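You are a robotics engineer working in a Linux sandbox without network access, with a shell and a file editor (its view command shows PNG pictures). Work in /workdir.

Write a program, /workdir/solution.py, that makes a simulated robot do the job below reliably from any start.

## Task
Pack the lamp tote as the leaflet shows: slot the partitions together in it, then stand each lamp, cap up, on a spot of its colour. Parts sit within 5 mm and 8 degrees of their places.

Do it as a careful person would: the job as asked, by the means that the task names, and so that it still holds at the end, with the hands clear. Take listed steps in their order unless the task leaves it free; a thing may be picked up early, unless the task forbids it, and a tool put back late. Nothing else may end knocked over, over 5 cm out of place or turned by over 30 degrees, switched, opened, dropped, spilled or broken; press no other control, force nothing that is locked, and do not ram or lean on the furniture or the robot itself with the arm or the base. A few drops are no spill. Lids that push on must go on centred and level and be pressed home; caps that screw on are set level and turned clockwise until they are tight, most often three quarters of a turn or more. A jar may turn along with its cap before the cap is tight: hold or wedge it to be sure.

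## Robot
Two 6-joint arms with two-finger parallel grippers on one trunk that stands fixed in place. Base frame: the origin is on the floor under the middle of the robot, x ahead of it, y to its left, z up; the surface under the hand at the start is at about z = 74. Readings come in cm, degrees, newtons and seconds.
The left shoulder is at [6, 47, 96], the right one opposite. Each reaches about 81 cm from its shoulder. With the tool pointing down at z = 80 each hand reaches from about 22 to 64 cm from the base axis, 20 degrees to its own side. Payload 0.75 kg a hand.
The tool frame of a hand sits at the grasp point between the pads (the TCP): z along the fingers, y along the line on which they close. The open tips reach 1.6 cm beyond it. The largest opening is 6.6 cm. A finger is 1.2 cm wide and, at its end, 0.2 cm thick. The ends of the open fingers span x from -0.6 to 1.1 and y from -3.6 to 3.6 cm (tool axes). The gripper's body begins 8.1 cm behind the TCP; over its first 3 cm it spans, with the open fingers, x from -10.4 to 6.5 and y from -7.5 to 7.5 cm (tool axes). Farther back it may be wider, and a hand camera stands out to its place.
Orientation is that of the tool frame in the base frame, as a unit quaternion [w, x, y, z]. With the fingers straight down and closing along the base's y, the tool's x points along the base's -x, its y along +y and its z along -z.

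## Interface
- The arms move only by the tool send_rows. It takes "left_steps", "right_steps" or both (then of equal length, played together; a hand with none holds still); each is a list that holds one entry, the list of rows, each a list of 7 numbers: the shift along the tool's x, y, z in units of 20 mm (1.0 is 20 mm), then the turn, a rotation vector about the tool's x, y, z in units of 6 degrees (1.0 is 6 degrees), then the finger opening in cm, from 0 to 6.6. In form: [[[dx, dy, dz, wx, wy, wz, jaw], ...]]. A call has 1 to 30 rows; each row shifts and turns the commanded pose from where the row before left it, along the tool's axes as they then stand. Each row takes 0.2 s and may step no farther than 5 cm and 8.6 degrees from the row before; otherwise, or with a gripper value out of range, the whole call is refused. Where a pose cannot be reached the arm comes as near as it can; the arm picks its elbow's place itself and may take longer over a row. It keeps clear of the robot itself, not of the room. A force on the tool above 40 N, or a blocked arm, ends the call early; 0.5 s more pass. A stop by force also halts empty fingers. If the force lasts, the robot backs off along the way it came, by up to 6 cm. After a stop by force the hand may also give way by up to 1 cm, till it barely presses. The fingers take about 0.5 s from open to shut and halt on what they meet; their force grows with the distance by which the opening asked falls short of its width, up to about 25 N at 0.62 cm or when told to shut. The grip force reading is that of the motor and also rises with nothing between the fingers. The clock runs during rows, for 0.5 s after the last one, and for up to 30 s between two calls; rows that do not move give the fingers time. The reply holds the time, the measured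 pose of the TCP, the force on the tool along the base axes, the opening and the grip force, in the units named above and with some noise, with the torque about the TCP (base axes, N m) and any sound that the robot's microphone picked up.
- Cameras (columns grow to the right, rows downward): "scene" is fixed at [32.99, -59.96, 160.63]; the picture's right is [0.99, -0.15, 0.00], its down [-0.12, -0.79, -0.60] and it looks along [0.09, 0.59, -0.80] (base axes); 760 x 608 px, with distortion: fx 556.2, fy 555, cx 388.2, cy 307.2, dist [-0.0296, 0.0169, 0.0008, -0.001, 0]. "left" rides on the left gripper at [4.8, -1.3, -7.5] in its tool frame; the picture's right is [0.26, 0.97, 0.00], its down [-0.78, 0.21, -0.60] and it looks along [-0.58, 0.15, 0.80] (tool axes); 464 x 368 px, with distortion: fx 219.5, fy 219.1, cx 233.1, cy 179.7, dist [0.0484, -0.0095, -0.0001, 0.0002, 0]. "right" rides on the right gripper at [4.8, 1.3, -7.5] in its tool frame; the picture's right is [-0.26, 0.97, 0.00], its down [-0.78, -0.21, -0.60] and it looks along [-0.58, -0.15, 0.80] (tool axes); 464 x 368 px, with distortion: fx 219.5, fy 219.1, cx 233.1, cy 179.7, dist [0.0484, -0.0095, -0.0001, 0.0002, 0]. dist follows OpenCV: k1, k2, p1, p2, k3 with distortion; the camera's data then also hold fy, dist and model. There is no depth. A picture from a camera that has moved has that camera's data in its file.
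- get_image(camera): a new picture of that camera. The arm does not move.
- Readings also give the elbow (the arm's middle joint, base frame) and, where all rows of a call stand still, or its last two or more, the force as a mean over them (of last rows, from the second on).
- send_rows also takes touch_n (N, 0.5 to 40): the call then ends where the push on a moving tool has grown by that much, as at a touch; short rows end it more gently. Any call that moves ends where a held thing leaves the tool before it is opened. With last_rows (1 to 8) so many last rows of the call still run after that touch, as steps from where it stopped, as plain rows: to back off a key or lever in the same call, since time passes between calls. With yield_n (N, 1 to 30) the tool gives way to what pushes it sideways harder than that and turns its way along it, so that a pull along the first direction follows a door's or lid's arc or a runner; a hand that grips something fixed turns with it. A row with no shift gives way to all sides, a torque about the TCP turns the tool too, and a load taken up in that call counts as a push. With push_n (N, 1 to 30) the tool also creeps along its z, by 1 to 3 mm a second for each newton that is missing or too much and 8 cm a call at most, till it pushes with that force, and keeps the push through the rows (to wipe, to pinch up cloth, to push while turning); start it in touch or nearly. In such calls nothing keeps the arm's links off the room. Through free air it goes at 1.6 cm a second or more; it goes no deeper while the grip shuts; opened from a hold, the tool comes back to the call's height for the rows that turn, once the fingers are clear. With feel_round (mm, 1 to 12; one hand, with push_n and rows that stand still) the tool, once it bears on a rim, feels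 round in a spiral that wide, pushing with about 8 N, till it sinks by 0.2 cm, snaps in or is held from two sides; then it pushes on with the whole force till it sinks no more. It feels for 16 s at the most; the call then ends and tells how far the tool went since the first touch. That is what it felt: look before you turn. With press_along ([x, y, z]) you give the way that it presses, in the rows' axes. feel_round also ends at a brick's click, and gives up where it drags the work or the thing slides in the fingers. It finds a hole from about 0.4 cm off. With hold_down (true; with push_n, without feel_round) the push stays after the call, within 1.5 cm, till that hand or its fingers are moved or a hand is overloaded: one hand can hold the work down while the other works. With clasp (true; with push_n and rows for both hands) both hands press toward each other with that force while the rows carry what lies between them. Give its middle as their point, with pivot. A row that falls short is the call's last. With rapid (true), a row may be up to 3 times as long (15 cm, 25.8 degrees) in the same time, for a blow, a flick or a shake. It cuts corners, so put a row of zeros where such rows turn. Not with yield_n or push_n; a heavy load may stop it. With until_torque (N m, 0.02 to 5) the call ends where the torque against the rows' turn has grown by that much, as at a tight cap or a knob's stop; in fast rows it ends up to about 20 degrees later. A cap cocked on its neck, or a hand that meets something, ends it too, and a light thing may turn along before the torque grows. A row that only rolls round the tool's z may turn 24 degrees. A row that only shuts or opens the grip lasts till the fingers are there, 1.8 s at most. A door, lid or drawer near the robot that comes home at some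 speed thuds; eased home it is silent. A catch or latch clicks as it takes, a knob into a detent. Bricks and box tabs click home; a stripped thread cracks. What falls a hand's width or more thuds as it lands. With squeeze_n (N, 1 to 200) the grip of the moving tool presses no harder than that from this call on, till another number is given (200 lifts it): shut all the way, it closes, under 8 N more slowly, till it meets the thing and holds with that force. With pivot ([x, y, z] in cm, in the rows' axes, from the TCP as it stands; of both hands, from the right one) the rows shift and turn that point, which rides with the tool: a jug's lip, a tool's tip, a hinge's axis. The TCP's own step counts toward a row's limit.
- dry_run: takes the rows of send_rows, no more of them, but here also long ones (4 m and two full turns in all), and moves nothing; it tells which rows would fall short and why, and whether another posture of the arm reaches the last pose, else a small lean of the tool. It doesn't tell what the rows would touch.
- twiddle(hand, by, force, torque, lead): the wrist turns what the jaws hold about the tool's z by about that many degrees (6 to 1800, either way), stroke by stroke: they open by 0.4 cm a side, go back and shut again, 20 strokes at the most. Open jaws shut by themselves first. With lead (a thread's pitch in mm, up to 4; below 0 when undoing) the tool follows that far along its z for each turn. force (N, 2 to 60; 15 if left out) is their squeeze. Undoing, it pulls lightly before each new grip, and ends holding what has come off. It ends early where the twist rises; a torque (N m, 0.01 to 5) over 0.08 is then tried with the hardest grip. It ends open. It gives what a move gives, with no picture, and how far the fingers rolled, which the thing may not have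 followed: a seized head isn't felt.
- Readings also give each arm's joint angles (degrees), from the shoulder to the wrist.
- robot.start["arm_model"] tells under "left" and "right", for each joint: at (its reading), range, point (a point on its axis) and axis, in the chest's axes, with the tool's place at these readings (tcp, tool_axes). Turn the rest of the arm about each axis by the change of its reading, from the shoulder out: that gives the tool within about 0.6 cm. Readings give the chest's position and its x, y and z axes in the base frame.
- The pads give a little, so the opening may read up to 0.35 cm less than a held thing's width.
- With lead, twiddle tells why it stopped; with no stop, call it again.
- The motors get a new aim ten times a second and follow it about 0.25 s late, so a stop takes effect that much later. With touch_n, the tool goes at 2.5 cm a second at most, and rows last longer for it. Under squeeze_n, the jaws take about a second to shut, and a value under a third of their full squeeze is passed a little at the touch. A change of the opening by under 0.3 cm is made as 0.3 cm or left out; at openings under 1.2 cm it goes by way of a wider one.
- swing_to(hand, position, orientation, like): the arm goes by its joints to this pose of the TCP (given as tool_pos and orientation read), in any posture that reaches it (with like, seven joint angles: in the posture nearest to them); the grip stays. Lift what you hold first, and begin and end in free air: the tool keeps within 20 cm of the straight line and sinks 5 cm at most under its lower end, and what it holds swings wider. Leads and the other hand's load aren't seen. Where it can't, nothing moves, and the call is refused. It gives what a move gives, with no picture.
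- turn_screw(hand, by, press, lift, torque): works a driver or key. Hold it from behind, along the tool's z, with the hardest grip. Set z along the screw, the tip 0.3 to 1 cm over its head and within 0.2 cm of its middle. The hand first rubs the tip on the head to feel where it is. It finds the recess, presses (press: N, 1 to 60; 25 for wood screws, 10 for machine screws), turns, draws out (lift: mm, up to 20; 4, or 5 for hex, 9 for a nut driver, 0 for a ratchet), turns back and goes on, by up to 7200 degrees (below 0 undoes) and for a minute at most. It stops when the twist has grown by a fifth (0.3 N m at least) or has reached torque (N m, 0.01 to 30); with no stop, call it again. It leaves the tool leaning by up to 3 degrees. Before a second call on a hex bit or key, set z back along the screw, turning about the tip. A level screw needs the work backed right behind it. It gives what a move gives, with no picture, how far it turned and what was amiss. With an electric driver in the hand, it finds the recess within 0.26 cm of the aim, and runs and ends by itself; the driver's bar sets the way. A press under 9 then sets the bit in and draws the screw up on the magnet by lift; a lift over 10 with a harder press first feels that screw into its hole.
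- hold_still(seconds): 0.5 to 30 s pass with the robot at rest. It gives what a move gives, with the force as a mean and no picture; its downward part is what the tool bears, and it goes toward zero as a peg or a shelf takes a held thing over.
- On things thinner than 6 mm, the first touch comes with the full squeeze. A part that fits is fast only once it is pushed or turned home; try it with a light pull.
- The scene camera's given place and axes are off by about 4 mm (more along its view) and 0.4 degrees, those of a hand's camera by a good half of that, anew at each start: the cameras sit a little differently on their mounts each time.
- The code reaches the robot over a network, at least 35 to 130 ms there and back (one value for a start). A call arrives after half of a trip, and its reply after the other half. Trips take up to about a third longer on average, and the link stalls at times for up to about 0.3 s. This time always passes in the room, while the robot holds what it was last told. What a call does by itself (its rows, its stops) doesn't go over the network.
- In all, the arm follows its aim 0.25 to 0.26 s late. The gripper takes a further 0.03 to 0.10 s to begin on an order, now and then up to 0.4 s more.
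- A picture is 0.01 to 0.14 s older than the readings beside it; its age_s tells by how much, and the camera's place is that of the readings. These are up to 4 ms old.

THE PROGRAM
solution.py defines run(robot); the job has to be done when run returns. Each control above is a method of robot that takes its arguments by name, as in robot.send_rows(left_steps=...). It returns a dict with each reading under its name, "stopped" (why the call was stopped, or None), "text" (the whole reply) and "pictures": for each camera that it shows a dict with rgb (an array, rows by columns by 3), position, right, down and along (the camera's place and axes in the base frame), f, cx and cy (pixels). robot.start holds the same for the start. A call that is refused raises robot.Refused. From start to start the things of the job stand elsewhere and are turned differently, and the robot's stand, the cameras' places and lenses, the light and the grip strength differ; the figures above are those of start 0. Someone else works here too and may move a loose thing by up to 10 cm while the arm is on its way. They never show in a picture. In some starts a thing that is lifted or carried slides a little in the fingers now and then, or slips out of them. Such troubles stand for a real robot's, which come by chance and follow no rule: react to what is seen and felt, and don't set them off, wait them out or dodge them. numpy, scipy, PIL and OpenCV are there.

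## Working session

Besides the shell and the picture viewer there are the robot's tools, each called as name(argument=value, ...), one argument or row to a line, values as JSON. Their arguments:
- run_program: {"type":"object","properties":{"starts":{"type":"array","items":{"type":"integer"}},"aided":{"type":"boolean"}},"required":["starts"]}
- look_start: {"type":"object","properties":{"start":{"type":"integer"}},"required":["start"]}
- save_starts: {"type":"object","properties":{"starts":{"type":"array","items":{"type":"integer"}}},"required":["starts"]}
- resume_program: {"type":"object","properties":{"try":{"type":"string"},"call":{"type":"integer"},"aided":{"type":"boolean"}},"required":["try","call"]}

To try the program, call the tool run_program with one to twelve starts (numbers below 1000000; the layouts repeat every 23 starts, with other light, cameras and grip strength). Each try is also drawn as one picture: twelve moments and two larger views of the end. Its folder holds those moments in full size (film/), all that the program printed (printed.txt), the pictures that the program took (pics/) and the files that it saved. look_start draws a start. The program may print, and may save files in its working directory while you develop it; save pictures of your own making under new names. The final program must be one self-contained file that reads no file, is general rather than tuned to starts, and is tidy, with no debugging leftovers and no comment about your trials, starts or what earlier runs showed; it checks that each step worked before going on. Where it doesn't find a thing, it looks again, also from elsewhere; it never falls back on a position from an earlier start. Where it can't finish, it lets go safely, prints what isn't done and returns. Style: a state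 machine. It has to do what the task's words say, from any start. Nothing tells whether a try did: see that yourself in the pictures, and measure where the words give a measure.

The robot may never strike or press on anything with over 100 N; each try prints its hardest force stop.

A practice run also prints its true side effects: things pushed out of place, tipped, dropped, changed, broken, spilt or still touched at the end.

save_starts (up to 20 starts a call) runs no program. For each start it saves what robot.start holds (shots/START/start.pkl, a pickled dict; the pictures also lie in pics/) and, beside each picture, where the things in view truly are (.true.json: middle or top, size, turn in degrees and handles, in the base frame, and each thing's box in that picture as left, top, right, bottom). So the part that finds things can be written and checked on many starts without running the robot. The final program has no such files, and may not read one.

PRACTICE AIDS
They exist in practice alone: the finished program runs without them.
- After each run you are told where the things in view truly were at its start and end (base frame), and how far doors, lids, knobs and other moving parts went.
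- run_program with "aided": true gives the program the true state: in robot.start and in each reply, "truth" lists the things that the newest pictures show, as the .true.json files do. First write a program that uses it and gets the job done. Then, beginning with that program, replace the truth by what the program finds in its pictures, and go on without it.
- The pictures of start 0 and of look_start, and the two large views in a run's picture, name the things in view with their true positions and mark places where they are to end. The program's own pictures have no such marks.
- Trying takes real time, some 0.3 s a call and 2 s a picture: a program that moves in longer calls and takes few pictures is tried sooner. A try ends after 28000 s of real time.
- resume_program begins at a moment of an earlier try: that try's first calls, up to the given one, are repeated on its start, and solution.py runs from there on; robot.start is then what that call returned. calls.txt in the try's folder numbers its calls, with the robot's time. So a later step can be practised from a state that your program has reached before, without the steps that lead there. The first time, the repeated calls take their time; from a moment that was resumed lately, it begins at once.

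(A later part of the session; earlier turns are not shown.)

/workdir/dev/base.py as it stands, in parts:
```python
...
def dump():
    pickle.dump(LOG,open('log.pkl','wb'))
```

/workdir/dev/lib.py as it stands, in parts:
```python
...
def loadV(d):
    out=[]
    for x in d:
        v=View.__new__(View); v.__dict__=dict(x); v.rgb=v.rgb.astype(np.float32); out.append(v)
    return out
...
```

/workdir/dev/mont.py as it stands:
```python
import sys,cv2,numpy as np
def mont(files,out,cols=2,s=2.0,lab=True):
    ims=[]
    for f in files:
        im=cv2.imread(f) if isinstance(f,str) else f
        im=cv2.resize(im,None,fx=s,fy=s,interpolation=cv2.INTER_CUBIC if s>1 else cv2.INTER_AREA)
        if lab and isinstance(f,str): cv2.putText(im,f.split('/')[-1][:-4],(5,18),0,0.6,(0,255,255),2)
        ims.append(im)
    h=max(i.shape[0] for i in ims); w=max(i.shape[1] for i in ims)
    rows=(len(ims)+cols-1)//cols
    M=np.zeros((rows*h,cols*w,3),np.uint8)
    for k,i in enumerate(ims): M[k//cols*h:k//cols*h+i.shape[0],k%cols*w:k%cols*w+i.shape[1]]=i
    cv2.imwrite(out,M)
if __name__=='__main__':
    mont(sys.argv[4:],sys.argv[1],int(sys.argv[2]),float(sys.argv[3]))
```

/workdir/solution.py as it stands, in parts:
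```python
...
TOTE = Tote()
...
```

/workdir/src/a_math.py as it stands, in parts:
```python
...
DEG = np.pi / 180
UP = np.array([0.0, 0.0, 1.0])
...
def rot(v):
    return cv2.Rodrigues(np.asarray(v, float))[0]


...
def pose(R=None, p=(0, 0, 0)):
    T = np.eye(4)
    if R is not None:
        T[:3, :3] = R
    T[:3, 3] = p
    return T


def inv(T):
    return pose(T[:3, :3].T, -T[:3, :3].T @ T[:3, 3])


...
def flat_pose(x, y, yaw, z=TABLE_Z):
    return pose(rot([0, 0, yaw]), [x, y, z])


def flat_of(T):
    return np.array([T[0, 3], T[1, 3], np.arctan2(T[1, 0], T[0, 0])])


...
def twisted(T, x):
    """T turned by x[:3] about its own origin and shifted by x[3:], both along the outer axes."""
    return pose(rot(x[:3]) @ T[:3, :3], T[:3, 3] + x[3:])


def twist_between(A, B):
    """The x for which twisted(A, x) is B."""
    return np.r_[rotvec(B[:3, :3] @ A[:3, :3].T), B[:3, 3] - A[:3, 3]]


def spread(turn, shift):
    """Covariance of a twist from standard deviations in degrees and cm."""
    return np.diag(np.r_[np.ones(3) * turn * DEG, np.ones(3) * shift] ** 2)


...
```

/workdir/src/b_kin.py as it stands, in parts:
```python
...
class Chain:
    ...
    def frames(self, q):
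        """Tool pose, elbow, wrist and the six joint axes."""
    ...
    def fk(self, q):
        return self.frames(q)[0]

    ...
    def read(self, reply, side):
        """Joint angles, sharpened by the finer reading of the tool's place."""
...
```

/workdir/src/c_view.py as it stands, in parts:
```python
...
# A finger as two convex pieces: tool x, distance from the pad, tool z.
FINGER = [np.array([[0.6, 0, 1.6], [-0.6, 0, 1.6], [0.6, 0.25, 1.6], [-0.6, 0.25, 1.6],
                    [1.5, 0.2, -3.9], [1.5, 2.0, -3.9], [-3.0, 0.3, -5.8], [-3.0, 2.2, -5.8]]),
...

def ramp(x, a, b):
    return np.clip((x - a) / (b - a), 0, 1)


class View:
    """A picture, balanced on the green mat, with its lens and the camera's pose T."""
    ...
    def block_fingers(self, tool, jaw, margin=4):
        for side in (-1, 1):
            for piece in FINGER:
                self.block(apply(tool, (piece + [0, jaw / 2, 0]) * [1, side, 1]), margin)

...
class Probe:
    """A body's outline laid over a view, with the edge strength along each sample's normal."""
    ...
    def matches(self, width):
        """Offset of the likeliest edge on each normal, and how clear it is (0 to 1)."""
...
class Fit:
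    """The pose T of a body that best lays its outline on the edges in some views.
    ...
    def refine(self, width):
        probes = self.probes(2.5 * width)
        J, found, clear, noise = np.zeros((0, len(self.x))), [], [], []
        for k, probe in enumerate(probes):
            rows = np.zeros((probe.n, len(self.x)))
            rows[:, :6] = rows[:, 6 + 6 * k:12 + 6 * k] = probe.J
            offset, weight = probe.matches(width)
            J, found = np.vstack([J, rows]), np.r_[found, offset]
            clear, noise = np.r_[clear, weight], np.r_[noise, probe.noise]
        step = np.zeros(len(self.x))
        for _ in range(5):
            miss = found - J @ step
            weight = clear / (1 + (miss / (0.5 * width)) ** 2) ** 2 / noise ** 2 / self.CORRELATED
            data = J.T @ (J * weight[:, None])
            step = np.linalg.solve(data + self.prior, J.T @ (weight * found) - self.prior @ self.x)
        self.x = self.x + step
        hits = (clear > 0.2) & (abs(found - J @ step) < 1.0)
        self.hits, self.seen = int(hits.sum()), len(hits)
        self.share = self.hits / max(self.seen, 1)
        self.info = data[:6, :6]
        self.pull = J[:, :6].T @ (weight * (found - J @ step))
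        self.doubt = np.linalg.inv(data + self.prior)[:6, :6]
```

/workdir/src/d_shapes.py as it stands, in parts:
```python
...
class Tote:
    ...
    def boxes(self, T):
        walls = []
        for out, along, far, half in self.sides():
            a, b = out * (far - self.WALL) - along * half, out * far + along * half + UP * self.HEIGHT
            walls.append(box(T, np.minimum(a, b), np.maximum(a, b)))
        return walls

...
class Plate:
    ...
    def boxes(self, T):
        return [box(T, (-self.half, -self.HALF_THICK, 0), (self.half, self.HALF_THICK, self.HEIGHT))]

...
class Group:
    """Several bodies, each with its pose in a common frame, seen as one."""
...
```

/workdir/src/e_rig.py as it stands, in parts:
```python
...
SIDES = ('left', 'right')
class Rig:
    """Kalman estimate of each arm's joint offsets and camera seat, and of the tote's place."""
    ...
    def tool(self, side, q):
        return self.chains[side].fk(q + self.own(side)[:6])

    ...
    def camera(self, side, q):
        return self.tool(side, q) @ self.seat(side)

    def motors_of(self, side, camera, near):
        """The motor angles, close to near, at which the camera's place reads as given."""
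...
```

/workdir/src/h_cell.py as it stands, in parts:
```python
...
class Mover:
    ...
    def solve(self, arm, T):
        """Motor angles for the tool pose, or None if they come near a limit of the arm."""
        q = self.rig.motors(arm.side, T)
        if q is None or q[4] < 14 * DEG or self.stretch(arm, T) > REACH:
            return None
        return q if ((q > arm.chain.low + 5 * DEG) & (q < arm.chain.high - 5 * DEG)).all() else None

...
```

View /workdir/tmp/a.png

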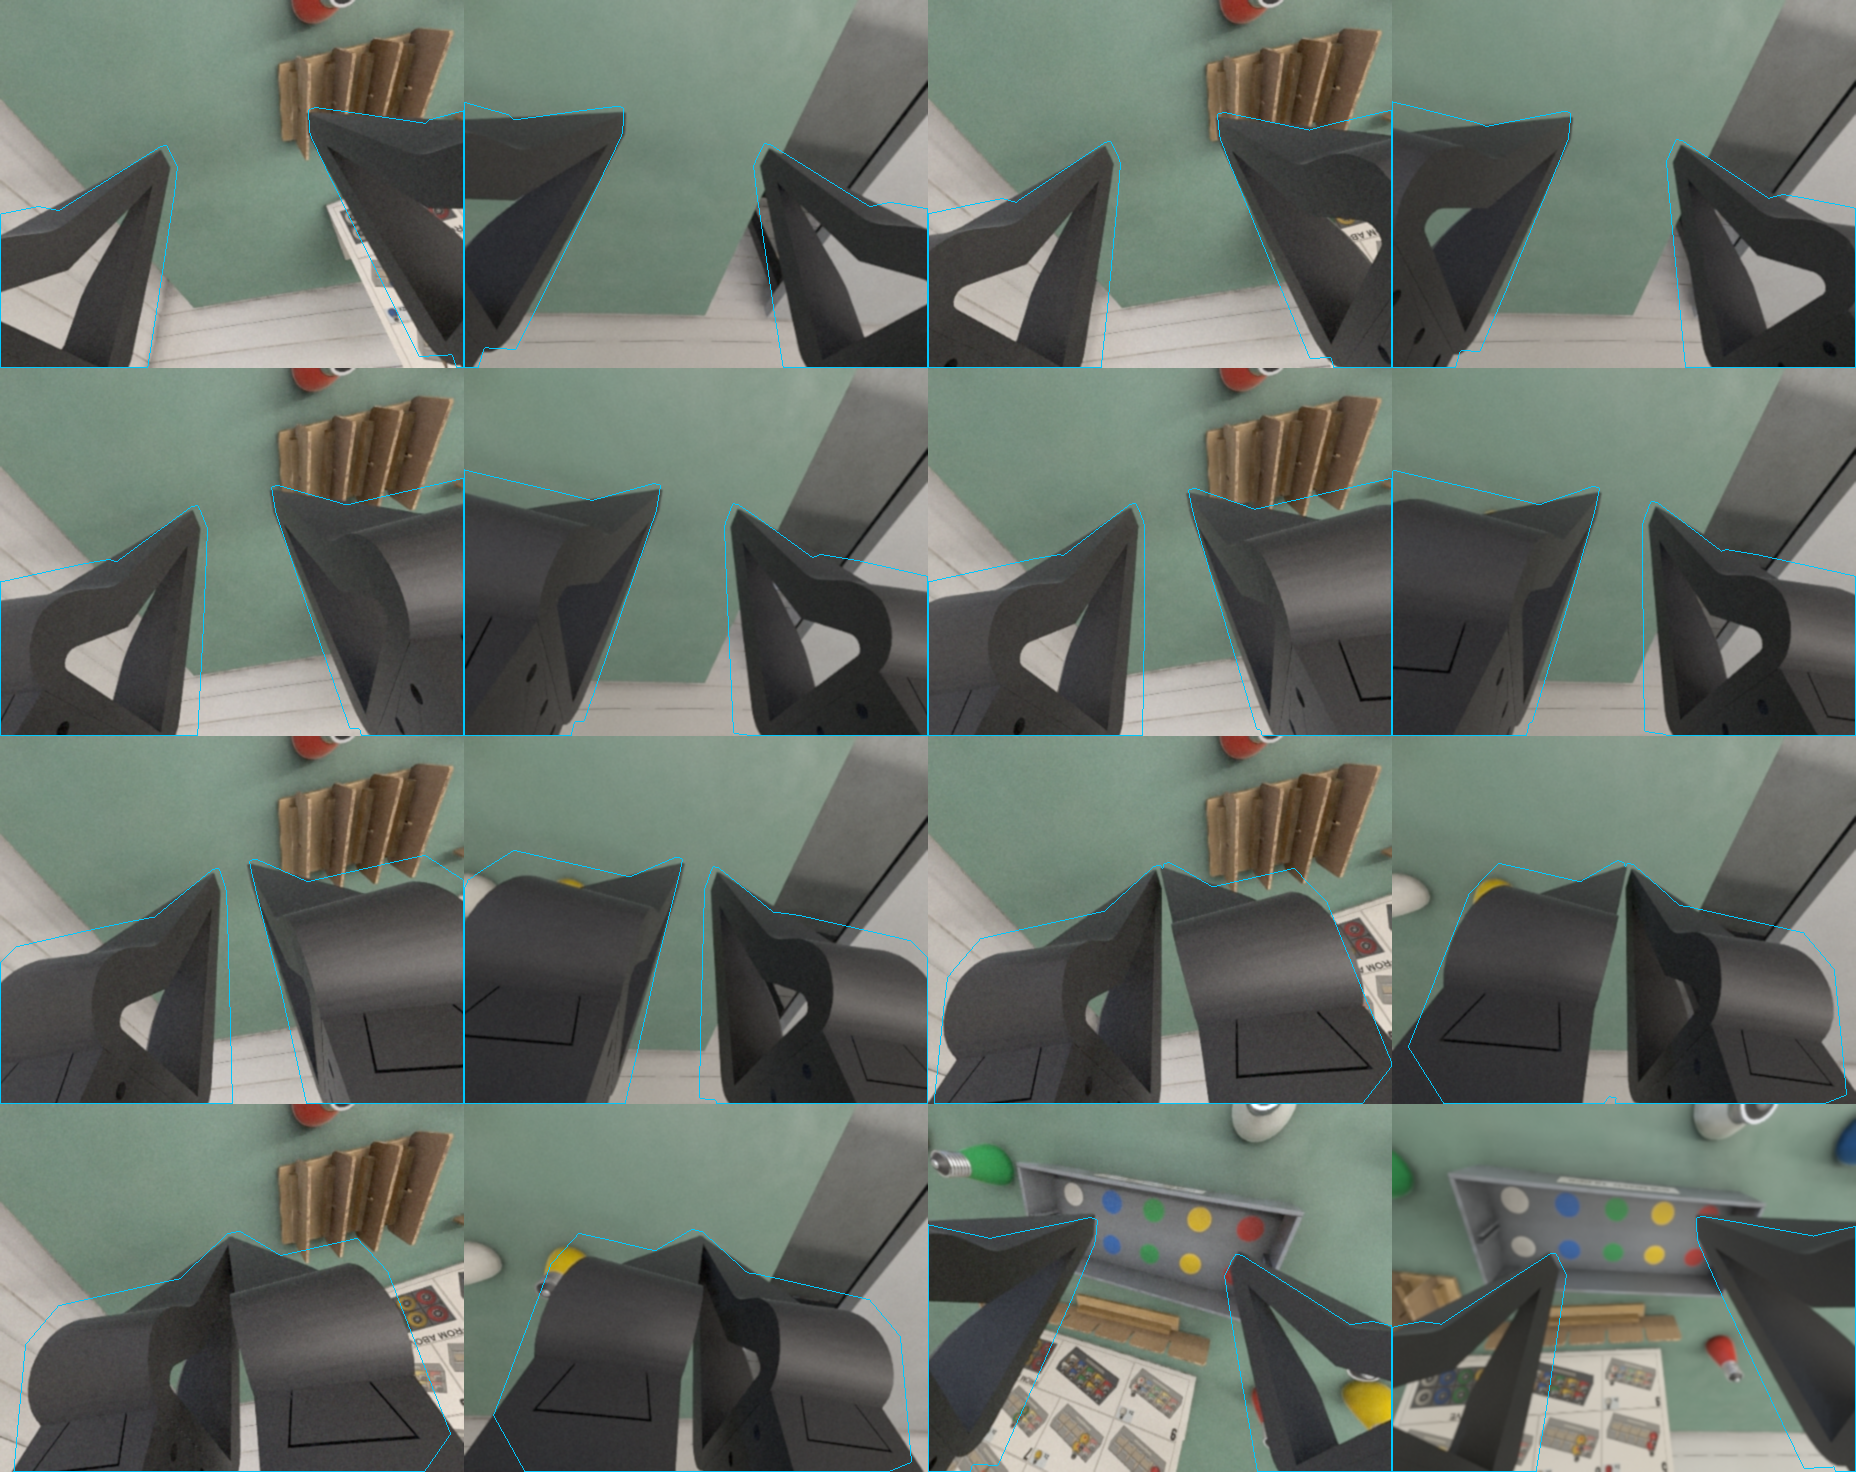

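```bash
cd /workdir; python - <<'EOF'
s=open('/workdir/src/c_view.py').read()
a=s.index('FINGER = ['); b=s.index('def ramp')
s=s[:a]+'''FINGER = [np.array([[0.55, 0, 1.6], [-0.55, 0, 1.6], [0.55, 0.22, 1.6], [-0.55, 0.22, 1.6],
                    [1.5, 0.4, -3.9], [2.0, 2.4, -5.7], [-2.9, 0.5, -5.8], [-2.9, 2.4, -5.8]]),
          np.array([[x, y, z] for y in (0.4, 2.4) for x, z in
                    ((1.4, -3.7), (2.5, -4.4), (2.95, -5.1), (2.9, -5.8), (2.0, -6.9), (-2.0, -6.9))])]


'''+s[b:]
s=s.replace("        hits = (clear > 0.2) & (abs(found - J @ step) < 1.0)","        hits = (clear > 0.2) & (abs(found - J @ step) < np.maximum(1.0, 0.08 * np.linalg.norm(J[:, 3:6], axis=1)))")
open('/workdir/src/c_view.py','w').write(s)
EOF
cat > tmp/t.py <<'EOF'
import sys; sys.path.insert(0,'/workdir/dev')
from lib import *
D=pickle.load(open('runs/006_start0/log.pkl','rb')); V=loadV(D['V'])
for v in V: v.blocked[:]=0; v.block_fingers(v.tool,v.jaw,5)
Ts=pickle.load(open('tmp/poses6.pkl','rb'))
shapes=[TOTE]+[Group([(h,np.eye(4))]+[(h.plate,s) for s in h.seats]) for h in HOLDERS]+[LEAFLET]+[l for l in LAMPS for _ in (0,1)]
items=list(zip(shapes,Ts))
res={}
for i,(s,T) in enumerate(items):
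    B=[b for j,(s2,T2) in enumerate(items) if j!=i for b in s2.boxes(T2)]
    for k,v in enumerate(V):
        f=Fit([v],s,T,spread(np.array([.2,.2,1]),np.array([.3,.3,.05])),B)
        if f.hits<25 or np.linalg.norm(v.T[:3,3]-T[:3,3])>32: continue
        if i in (0,1,2): print(i,k,v.side,'%.2f'%f.share,f.hits,twist_between(T,f.T)/[DEG,DEG,DEG,1,1,1])
        p=Probe(v,s,f.T,B,4); o,c=p.matches(2)
        for S,a,b,Jr in zip(p.samples,o,c,p.J):
            cm=a/np.linalg.norm(Jr[3:])
            if s.round:
                z=S[2]; key=('seal',) if z==7 else ('neck',) if z==4.85 else ('flank',) if z>5 else ('glass',int(np.searchsorted([.1,.3,.75,1.3,2,3,4],z)))
                res.setdefault(key,[]).append((cm,b)); res.setdefault((s.name,key[0]),[]).append((cm,b))
            elif i in (1,2):
                z=S[2]; key=('foot',) if z==0 else ('base',) if z==.8 and S[12]==.4 and (abs(S[1])%4>2.3 or abs(S[1])%4<1.7 or i==1 and abs(S[1])>1) else ('top',) if z>5.79 else ('bottom',) if z<.81 else ('slot',) if S[12]==.8 else ('end',) if abs(S[5])>.99 else ('chamfer',)
                res.setdefault((i,)+key,[]).append((cm,b))
for k in sorted(res,key=str):
    a=np.array(res[k]); ok=a[:,1]>.3; print(k,len(a),'clear %.2f'%ok.mean(),np.percentile(a[ok,0],[20,50,80]))
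EOF
python tmp/t.py
```

```text
0 0 right 0.99 434 [-0.024  0.003  0.053  0.025  0.004  0.007]
0 1 right 0.93 351 [ 0.029 -0.057 -0.043 -0.013 -0.031 -0.012]
0 2 right 0.96 279 [ 0.054 -0.037 -0.015 -0.014  0.011  0.023]
0 3 right 0.93 351 [-0.01  -0.111 -0.098 -0.037  0.011  0.   ]
0 4 right 0.98 418 [-0.088 -0.1   -0.109  0.01   0.007 -0.027]
0 5 right 0.97 290 [ 0.025 -0.03  -0.051  0.03  -0.07   0.03 ]
0 6 right 0.97 344 [-0.005 -0.004 -0.057 -0.006  0.026 -0.006]
0 7 left 0.97 288 [-0.016 -0.006 -0.009  0.012 -0.021  0.003]
0 8 left 0.90 360 [-0.03  -0.093  0.046 -0.016 -0.017 -0.007]
0 9 left 0.96 359 [ 0.067 -0.13   0.065  0.021  0.013  0.009]
0 10 left 0.98 245 [ 0.081  0.018  0.045 -0.012 -0.022  0.015]
0 11 left 0.98 417 [ 0.087  0.007 -0.025 -0.001  0.004  0.004]
0 12 left 0.95 377 [-0.001 -0.061  0.095 -0.007  0.011 -0.005]
0 13 left 0.99 410 [ 0.053  0.023 -0.055  0.02  -0.001 -0.016]
0 20 left 0.93 98 [ 0.074  0.015  0.137 -0.012  0.107 -0.015]
0 21 left 0.92 102 [-0.007 -0.003  0.03   0.042  0.1    0.002]
0 22 left 1.00 111 [ 0.042 -0.047  0.094  0.029  0.117 -0.012]
0 23 left 0.87 47 [ 0.037 -0.012  0.057  0.054  0.099 -0.014]
0 30 right 0.93 124 [-0.04   0.013 -0.162 -0.014 -0.099 -0.008]
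0 31 right 1.00 72 [-0.009 -0.009  0.077  0.004 -0.098 -0.003]
0 32 right 1.00 40 [-0.001 -0.005 -0.027 -0.074 -0.005  0.001]
0 33 right 0.90 243 [-0.029  0.003 -0.254 -0.034 -0.144 -0.005]
1 2 right 1.00 81 [-0.002 -0.019  0.08   0.005  0.234  0.007]
1 5 right 1.00 64 [ 0.005 -0.011  0.039  0.025  0.017  0.003]
1 10 left 0.75 77 [ 0.023  0.008 -0.226 -0.051  0.     0.003]
1 13 left 0.80 65 [0.01  0.042 0.152 0.03  0.004 0.011]
1 20 left 0.77 69 [ 0.009  0.037  0.052 -0.059  0.106  0.011]
1 21 left 0.80 120 [-0.005  0.068  0.005  0.018  0.15   0.025]
1 22 left 0.67 83 [ 0.031  0.002 -0.045  0.014  0.176  0.003]
1 23 left 0.76 116 [ 0.008  0.085 -0.376  0.077  0.147 -0.001]
1 30 right 0.85 98 [-0.003  0.016  0.2    0.081 -0.096  0.008]
1 31 right 0.81 100 [-0.088  0.031 -0.176  0.043 -0.155  0.022]
1 32 right 0.83 84 [-0.029  0.021 -0.459  0.032 -0.121  0.005]
1 33 right 0.86 148 [-0.017  0.044 -0.076 -0.065 -0.061 -0.   ]
2 25 right 0.39 47 [ 0.054  0.015  0.238 -0.051 -0.07   0.012]
2 32 right 0.95 63 [ 0.072  0.02   1.023  0.151 -0.238  0.016]
2 34 right 0.72 185 [ 0.097 -0.016  0.879  0.013  0.052  0.07 ]
2 35 right 0.60 153 [ 0.042 -0.055  0.329 -0.055 -0.042  0.078]
2 36 right 0.59 155 [-0.001 -0.025  0.489  0.021 -0.011  0.017]
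2 37 right 0.70 180 [-0.033  0.022  0.707  0.008 -0.18   0.077]
2 38 right 0.74 221 [ 0.069 -0.033  0.93   0.001 -0.143  0.103]
('blue lamp', 'flank') 28 clear 1.00 [-0.073 -0.013  0.006]
('blue lamp', 'glass') 159 clear 1.00 [-0.061 -0.013  0.03 ]
('blue lamp', 'neck') 23 clear 1.00 [-0.064 -0.017 -0.004]
('blue lamp', 'seal') 58 clear 1.00 [-0.144 -0.046  0.062]
('flank',) 129 clear 0.98 [-0.078 -0.038  0.005]
('glass', 1) 101 clear 1.00 [-0.018  0.     0.031]
('glass', 2) 248 clear 1.00 [-0.051 -0.005  0.027]
('glass', 3) 186 clear 1.00 [-0.034 -0.005  0.012]
('glass', 4) 143 clear 1.00 [-0.016  0.015  0.04 ]
('glass', 5) 146 clear 1.00 [-0.068 -0.017  0.021]
('glass', 6) 106 clear 0.99 [-0.065 -0.013  0.007]
('glass', 7) 65 clear 0.89 [-0.088 -0.043 -0.006]
('green lamp', 'flank') 28 clear 0.89 [-0.094 -0.044 -0.007]
('green lamp', 'glass') 273 clear 0.97 [-0.029  0.006  0.037]
('green lamp', 'neck') 33 clear 0.97 [-0.017 -0.     0.016]
('green lamp', 'seal') 84 clear 0.95 [-0.084 -0.002  0.066]
('neck',) 120 clear 0.99 [-0.052 -0.014  0.009]
('red lamp', 'flank') 44 clear 1.00 [-0.079 -0.047 -0.013]
('red lamp', 'glass') 330 clear 1.00 [-0.042 -0.005  0.027]
('red lamp', 'neck') 44 clear 1.00 [-0.041 -0.009  0.015]
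('red lamp', 'seal') 92 clear 0.97 [-0.073 -0.002  0.045]
('seal',) 311 clear 0.97 [-0.086 -0.011  0.049]
('white lamp', 'flank') 6 clear 1.00 [-0.045 -0.032 -0.017]
('white lamp', 'glass') 85 clear 1.00 [-0.015 -0.003  0.007]
('white lamp', 'seal') 34 clear 1.00 [-0.027  0.007  0.04 ]
('yellow lamp', 'flank') 23 clear 1.00 [-0.077 -0.037  0.022]
('yellow lamp', 'glass') 148 clear 1.00 [-0.088 -0.023  0.002]
('yellow lamp', 'neck') 20 clear 1.00 [-0.086 -0.073 -0.033]
('yellow lamp', 'seal') 43 clear 0.98 [-0.091 -0.031  0.056]
(1, 'base') 330 clear 0.92 [-0.025 -0.003  0.03 ]
(1, 'chamfer') 56 clear 0.79 [-0.111 -0.068 -0.033]
(1, 'end') 139 clear 0.96 [-0.017 -0.001  0.018]
(1, 'foot') 338 clear 1.00 [-0.014  0.082  0.123]
(1, 'slot') 40 clear 0.97 [-0.046 -0.002  0.019]
(1, 'top') 451 clear 0.94 [-0.025 -0.005  0.009]
(2, 'base') 122 clear 0.98 [-0.102 -0.028  0.018]
(2, 'bottom') 111 clear 0.35 [-0.051  0.116  0.312]
(2, 'chamfer') 68 clear 0.84 [-0.109 -0.046 -0.004]
(2, 'end') 461 clear 0.80 [-0.046 -0.009  0.02 ]
(2, 'foot') 158 clear 0.99 [-0.117  0.047  0.135]
(2, 'slot') 14 clear 0.21 [0.013 0.084 0.127]
(2, 'top') 584 clear 0.94 [-0.062 -0.022  0.01 ]
```

```bash
cd /workdir; cat > tmp/cal1.py <<'EOF'
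import sys; sys.path.insert(0,'/workdir/dev')
from lib import *
import os
D=pickle.load(open('runs/006_start0/log.pkl','rb')); rig=Rig(D['start']); rig.x=D['x'].copy()
Ts=pickle.load(open('tmp/poses6.pkl','rb'))
if not os.path.exists('tmp/C1.pkl'):
    V=loadV(D['V'])
    for v in V: v.blocked[:]=0; v.block_fingers(v.tool,v.jaw,5)
    L=pickle.load(open(f'runs/004_start0/log.pkl','rb'))
    for t,r in L:
        if t=='go': h=r['cmd'][0]; qr=rig.chains[h].read(r,h)
        if t=='img' and h in r['pictures']:
            v=View(r['pictures'][h]); v.side=h; v.q=rig.motors_of(h,v.T,qr); v.T=rig.camera(h,v.q); v.block_fingers(rig.tool(h,v.q),6.6,6); v.tag='004'; V.append(v)
    shapes=[TOTE]+[Group([(h,np.eye(4))]+[(h.plate,s) for s in h.seats]) for h in HOLDERS]+[LEAFLET]+[l for l in LAMPS for _ in (0,1)]
    items=list(zip(shapes,Ts)); X=[]
    for i,(s,T) in enumerate(items):
        if i==3: continue
        B=[b for j,(s2,T2) in enumerate(items) if j!=i for b in s2.boxes(T2)]
        for k,v in enumerate(V):
            if np.linalg.norm(v.T[:3,3]-T[:3,3])>36: continue
            f=Fit([v],s,T,spread(np.array([.4,.4,1]),np.array([.3,.3,.2])),B)
            if f.hits<30 or f.share<.65: continue
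            X.append(dict(i=i,k=k,h=v.side,q=v.q,rel=inv(v.T)@f.T,info=f.info,pull=f.pull,tag=v.tag))
    pickle.dump(X,open('tmp/C1.pkl','wb'))
X=pickle.load(open('tmp/C1.pkl','rb')); print(len(X))
from scipy.optimize import least_squares
def torques(ch,q):
    T,e,w,ax=ch.frames(q)
    ms=[((ch.shoulder+e)/2,0.8,1),((e+w)/2,0.8,2),(w+T[:3,2]*7+T[:3,0]*-1.,0.9,5)]
    piv=[ch.shoulder,ch.shoulder,e,w,w,w]
    return np.array([sum(m*np.cross(p-piv[j],-UP)@ax[j] for p,m,l in ms if l>=j)*0.098 for j in range(6)])
for x in X:
    x['c']=rig.chains[x['h']]; x['tq']=torques(x['c'],x['q'])
    I=x['info']+1e-6*np.eye(6); x['d']=np.linalg.solve(I+np.diag([30,30,30,.3,.3,.3]),x['pull'])
    x['R']=np.linalg.cholesky(np.linalg.inv(np.linalg.inv(I)+spread(.15,.04))).T
    x['rel']=x['rel']
import copy
tqm=np.mean([x['tq'] for x in X],0)
for mode in ('base','flex','scale','tilt','shift','len','sin','zoom','tilt shift','flex len zoom'):
    on=lambda k,v:np.array(v,float)*(1 if k in mode else 1e-6)
    sig=np.r_[np.array([1.5,1,1,3,3,3])*DEG,[.25*DEG]*3,[.2]*3,on('flex',[1*DEG]*6),on('scale',[.02]*6),on('tilt',[.5*DEG]*2),on('shift',[.3]*3),on('len',[.3]*2),on('zoom',[.01]),on('sin',[.3*DEG]*12)]
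    act=np.flatnonzero(sig>1e-5); N=len(act); n=len(Ts)*3
    def par(p,h):
        a=np.zeros(len(sig)); a[act]=(p[n:n+N] if h=='left' else p[n+N:])*sig[act]; return a
    def errs(p):
        A={h:par(p,h) for h in SIDES}; out=[]; cams={}
        TT=[flat_pose(*(flat_of(T)+p[3*i:3*i+3]*[1,1,DEG])) for i,T in enumerate(Ts)]
        for x in X:
            a=A[x['h']]
            if x['k'] not in cams:
                c=copy.copy(x['c']); c.upper+=a[29]; c.fore+=a[30]
                T=c.fk(x['q']+a[:6]+a[12:18]*(x['tq']-tqm)+a[18:24]*x['q']+a[32:38]*np.sin(2*x['q'])+a[38:44]*np.cos(2*x['q'])); s=c.shoulder
                cams[x['k']]=pose(rot([a[24],a[25],0]),s+a[26:29])@pose(None,-s)@T@twisted(rig.seats[x['h']],a[6:12])
            rel=x['rel'].copy(); rel[:3,3]*=1+a[31]
            out.append(twist_between(TT[x['i']],cams[x['k']]@rel)+x['d'])
        return out
    def res(p): return np.r_[np.concatenate([x['R']@e for x,e in zip(X,errs(p))]),p[n:],p[:n]/3]
    r=least_squares(res,np.zeros(n+2*N),max_nfev=4,loss='soft_l1')
    print(mode,'cost %.0f'%(2*r.cost),'tote',flat_of(Ts[0])/[1,1,DEG]+r.x[:3])
    for h in SIDES:
        a=par(r.x,h); u=np.r_[[DEG]*9,1,1,1,[DEG]*6,[1]*6,DEG,DEG,[1]*6,[DEG]*12]
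        print('   ',h,(a/u)[act])
EOF
time python tmp/cal1.py
```

```text
195
base cost 6901 tote [ 44.111   1.251 -86.078]
    left [-1.898 -0.201  0.093  2.178  2.617  3.459 -0.001 -0.009 -0.025 -0.003  0.009 -0.016]
    right [-0.745 -0.091 -0.121  4.524 -1.445  2.869 -0.    -0.02   0.02  -0.022 -0.006 -0.006]
flex cost 7278 tote [ 44.1     1.225 -86.078]
    left [-1.878 -0.188  0.089  2.147  2.633  3.444 -0.001 -0.008 -0.025 -0.003  0.01  -0.015 -0.    -0.007  0.02  -0.02  -0.02  -0.002]
    right [-0.698 -0.123 -0.1    4.488 -1.498  3.037  0.002 -0.017  0.022 -0.018 -0.009 -0.007 -0.     0.04   0.02   0.022  0.002  0.002]
scale cost 7406 tote [ 44.137   1.276 -86.076]
    left [-1.588 -0.196  0.026  2.608  2.442  3.436  0.002 -0.009 -0.024 -0.002  0.005 -0.015 -0.012 -0.002 -0.001 -0.001  0.005 -0.002]
    right [-0.666  0.002 -0.011  4.561 -1.29   2.653 -0.005 -0.015  0.018 -0.017 -0.001 -0.003 -0.005  0.001 -0.002 -0.    -0.001  0.001]
tilt cost 6791 tote [ 44.114   1.259 -86.078]
    left [-1.905 -0.186  0.105  2.173  2.636  3.469 -0.001 -0.009 -0.025 -0.003  0.009 -0.016 -0.033 -0.032]
    right [-0.764 -0.08  -0.111  4.495 -1.429  2.826 -0.001 -0.02   0.02  -0.023 -0.006 -0.006  0.037  0.025]
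shift cost 6861 tote [ 44.111   1.25  -86.078]
    left [-1.89  -0.182  0.103  2.202  2.564  3.477 -0.    -0.009 -0.025 -0.003  0.008 -0.015  0.005  0.061  0.032]
    right [-0.752 -0.088 -0.117  4.504 -1.431  2.834 -0.001 -0.02   0.02  -0.023 -0.005 -0.006 -0.003 -0.01   0.005]
len cost 6842 tote [ 44.106   1.25  -86.079]
    left [-1.913 -0.191  0.098  2.174  2.549  3.473 -0.    -0.009 -0.025 -0.003  0.009 -0.016 -0.004 -0.048]
    right [-0.752 -0.09  -0.119  4.514 -1.436  2.831 -0.001 -0.02   0.02  -0.022 -0.005 -0.006 -0.004 -0.011]
sin cost 6950 tote [ 44.116   1.247 -86.078]
    left [-1.876 -0.196  0.103  2.189  2.611  3.454 -0.    -0.009 -0.025 -0.003  0.008 -0.016 -0.067 -0.014  0.007  0.004  0.015 -0.003  0.003 -0.007 -0.     0.018 -0.013  0.007]
    right [-0.748 -0.09  -0.114  4.486 -1.425  2.837 -0.001 -0.02   0.02  -0.023 -0.006 -0.006 -0.022  0.003  0.02  -0.005 -0.013  0.002 -0.001 -0.013  0.009  0.04  -0.004  0.003]
zoom cost 6926 tote [ 44.11    1.251 -86.079]
    left [-1.899 -0.195  0.095  2.175  2.614  3.459 -0.001 -0.009 -0.025 -0.003  0.009 -0.016 -0.001]
    right [-0.743 -0.091 -0.121  4.525 -1.446  2.87  -0.    -0.02   0.02  -0.022 -0.006 -0.006  0.   ]
tilt shift cost 6765 tote [ 44.114   1.257 -86.078]
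    left [-1.896 -0.169  0.114  2.197  2.58   3.486 -0.    -0.009 -0.025 -0.003  0.008 -0.015 -0.031 -0.029  0.005  0.062  0.031]
    right [-0.77  -0.078 -0.109  4.481 -1.415  2.79  -0.001 -0.02   0.019 -0.023 -0.005 -0.006  0.037  0.025 -0.003 -0.011  0.005]
flex len zoom cost 7297 tote [ 44.096   1.221 -86.078]
    left [-1.894 -0.171  0.096  2.136  2.566  3.457 -0.001 -0.008 -0.025 -0.003  0.009 -0.014 -0.    -0.008  0.02  -0.019 -0.019 -0.002 -0.005 -0.046 -0.001]
    right [-0.698 -0.122 -0.099  4.477 -1.488  3.022  0.001 -0.017  0.021 -0.019 -0.008 -0.007 -0.     0.042  0.019  0.022  0.001  0.002 -0.001 -0.004 -0.   ]
real	0m48.760s
user	0m56.907s
sys	0m0.476s
```

```bash
cd /workdir; python - <<'EOF'
s=open('tmp/cal1.py').read()
s=s.replace("    r=least_squares(res,np.zeros(n+2*N),max_nfev=4,loss='soft_l1')\n","""    class r: pass
    p=np.zeros(n+2*N); p[n:n+12]=rig.x[:12]/sig[:12]; p[n+N:n+N+12]=rig.x[12:24]/sig[:12]
    for it in range(2):
        r0=res(p); Jm=np.array([(res(p+1e-4*e)-r0)/1e-4 for e in np.eye(len(p))]).T; dp=np.zeros(len(p))
        for _ in range(6):
            w=np.ones(len(r0)); w[:6*len(X)]=1/(1+((r0+Jm@dp)[:6*len(X)]/2.5)**2)
            dp=-np.linalg.solve(Jm.T@(Jm*w[:,None]),Jm.T@(w*r0))
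        p=p+dp
    r.x=p; r.cost=(6.25*np.log(1+(res(p)/2.5)**2)).sum()/2
    E=np.array(errs(p))
    if mode in('base','tilt shift'):
        for h in SIDES:
            for tg in ('004','cal','long','rack','lamp'):
                e=np.array([np.linalg.solve(x['info']+np.diag([1e5,1e5,1e4,4,4,400]),x['info']@e)[3:] for x,e in zip(X,E) if x['h']==h and x['tag']==tg]); 
                if len(e): print('      ',h,tg,len(e),e.mean(0),e.std(0))
""")
open('tmp/cal1.py','w').write(s)
EOF
time python tmp/cal1.py
```

```text
195
       left 004 66 [-0.003 -0.01  -0.003] [0.045 0.056 0.02 ]
       left cal 11 [-0.006 -0.027 -0.004] [0.056 0.051 0.018]
       left long 9 [0.066 0.047 0.002] [0.107 0.03  0.019]
       left lamp 13 [-0.023  0.     0.004] [0.067 0.029 0.02 ]
       right 004 60 [ 0.     0.025 -0.01 ] [0.05  0.093 0.028]
       right cal 11 [-0.01   0.026 -0.021] [0.054 0.079 0.026]
       right long 10 [ 0.016 -0.039  0.007] [0.051 0.033 0.02 ]
       right rack 5 [-0.029  0.004  0.131] [0.041 0.031 0.021]
       right lamp 10 [0.017 0.037 0.003] [0.06  0.046 0.011]
base cost 625 tote [ 44.038   1.352 -86.105]
    left [-1.687 -0.184  0.332  2.118  2.258  2.658 -0.019 -0.228  0.002 -0.053 -0.144 -0.127]
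    right [-0.69  -0.281  0.252  4.108 -1.293  1.296 -0.027 -0.188  0.003 -0.046  0.038  0.025]
flex cost 591 tote [ 43.97    1.357 -86.1  ]
    left [-1.65  -0.351  0.516  2.13   2.224  2.686 -0.015 -0.217  0.002 -0.061 -0.144 -0.085  0.     0.018  0.04   0.206  0.023 -0.085]
    right [-0.635 -0.454  0.442  4.095 -1.346  1.335 -0.038 -0.188  0.003 -0.048  0.037  0.073  0.     0.013  0.067  0.217 -0.252 -0.634]
scale cost 562 tote [ 43.904   1.365 -86.101]
    left [-1.717 -0.429  0.736  2.133  2.221  2.732 -0.025 -0.221  0.003 -0.055 -0.152 -0.089  0.002  0.001 -0.001  0.    -0.     0.   ]
    right [-0.756 -0.506  0.31   4.092 -1.348  1.396 -0.035 -0.226  0.003 -0.043  0.042  0.072  0.003  0.003  0.001 -0.     0.002  0.   ]
tilt cost 607 tote [ 44.034   1.358 -86.107]
    left [-1.683 -0.212  0.345  2.125  2.257  2.655 -0.013 -0.236  0.002 -0.049 -0.142 -0.128  0.031 -0.004]
    right [-0.72  -0.371  0.247  4.064 -1.283  1.261  0.003 -0.178  0.002 -0.053  0.043  0.026  0.036  0.188]
shift cost 505 tote [ 43.924   1.354 -86.148]
    left [-1.448 -0.093  0.19   2.142  2.266  2.811 -0.024 -0.199  0.005 -0.073 -0.167 -0.098  0.026  0.243  0.031]
    right [-0.481 -0.271  0.105  4.095 -1.283  1.5   -0.024 -0.164 -0.    -0.076  0.064  0.071 -0.007 -0.239 -0.046]
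len cost 566 tote [ 43.876   1.409 -86.087]
    left [-1.62  -0.178  0.298  2.139  2.235  2.713 -0.026 -0.21   0.004 -0.052 -0.158 -0.155 -0.119 -0.109]
    right [-0.544 -0.284  0.202  4.104 -1.309  1.396 -0.026 -0.175  0.001 -0.053  0.052  0.026 -0.082 -0.049]
sin cost 540 tote [ 43.897   1.339 -86.12 ]
    left [-1.705 -0.531  0.634  2.117  2.217  2.735 -0.009 -0.208  0.002 -0.057 -0.145 -0.053  0.126  0.101  0.045 -0.061  0.062 -0.045 -0.07   0.026  0.077  0.001  0.016 -0.015]
    right [-0.75  -0.674  0.607  4.094 -1.306  1.398 -0.049 -0.197  0.003 -0.054  0.041  0.119  0.142  0.104  0.024 -0.081 -0.008 -0.014 -0.111 -0.019  0.048 -0.003 -0.02  -0.002]
zoom cost 615 tote [ 44.027   1.344 -86.104]
    left [-1.672 -0.154  0.31   2.117  2.262  2.674 -0.017 -0.231  0.002 -0.059 -0.143 -0.125 -0.001]
    right [-0.683 -0.223  0.216  4.102 -1.285  1.307 -0.028 -0.197  0.003 -0.063  0.034  0.043 -0.003]
       left 004 66 [-0.    -0.001 -0.003] [0.039 0.054 0.018]
       left cal 11 [-0.016 -0.019 -0.004] [0.061 0.045 0.015]
       left long 9 [0.029 0.011 0.007] [0.054 0.036 0.015]
       left lamp 13 [ 0.01  -0.012  0.004] [0.055 0.04  0.018]
       right 004 60 [-0.003  0.015 -0.007] [0.048 0.089 0.023]
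       right cal 11 [-0.007  0.014 -0.019] [0.048 0.052 0.018]
       right long 10 [ 0.012 -0.007  0.003] [0.028 0.049 0.013]
       right rack 5 [-0.023  0.001  0.039] [0.041 0.013 0.02 ]
       right lamp 10 [0.037 0.028 0.001] [0.061 0.038 0.008]
tilt shift cost 459 tote [ 43.917   1.349 -86.169]
    left [-1.407  0.142  0.138  2.131  2.265  2.822 -0.026 -0.181  0.005 -0.08  -0.169 -0.112 -0.168 -0.113  0.037  0.287  0.018]
    right [-0.509 -0.115  0.052  4.031 -1.299  1.479  0.013 -0.134 -0.002 -0.09   0.07   0.078  0.214  0.13  -0.016 -0.282  0.003]
flex len zoom cost 492 tote [ 43.723   1.341 -86.121]
    left [-1.462 -0.143  0.227  2.14   2.275  2.823 -0.021 -0.201  0.005 -0.097 -0.163 -0.125  0.     0.017 -0.048  0.058  0.187 -0.446 -0.207 -0.096 -0.004]
    right [-0.467 -0.239  0.171  4.087 -1.314  1.494 -0.026 -0.188  0.001 -0.1    0.051  0.067  0.     0.012 -0.02   0.135 -0.131 -0.568 -0.206 -0.089 -0.006]
real	0m23.900s
user	0m25.832s
sys	0m0.111s
```

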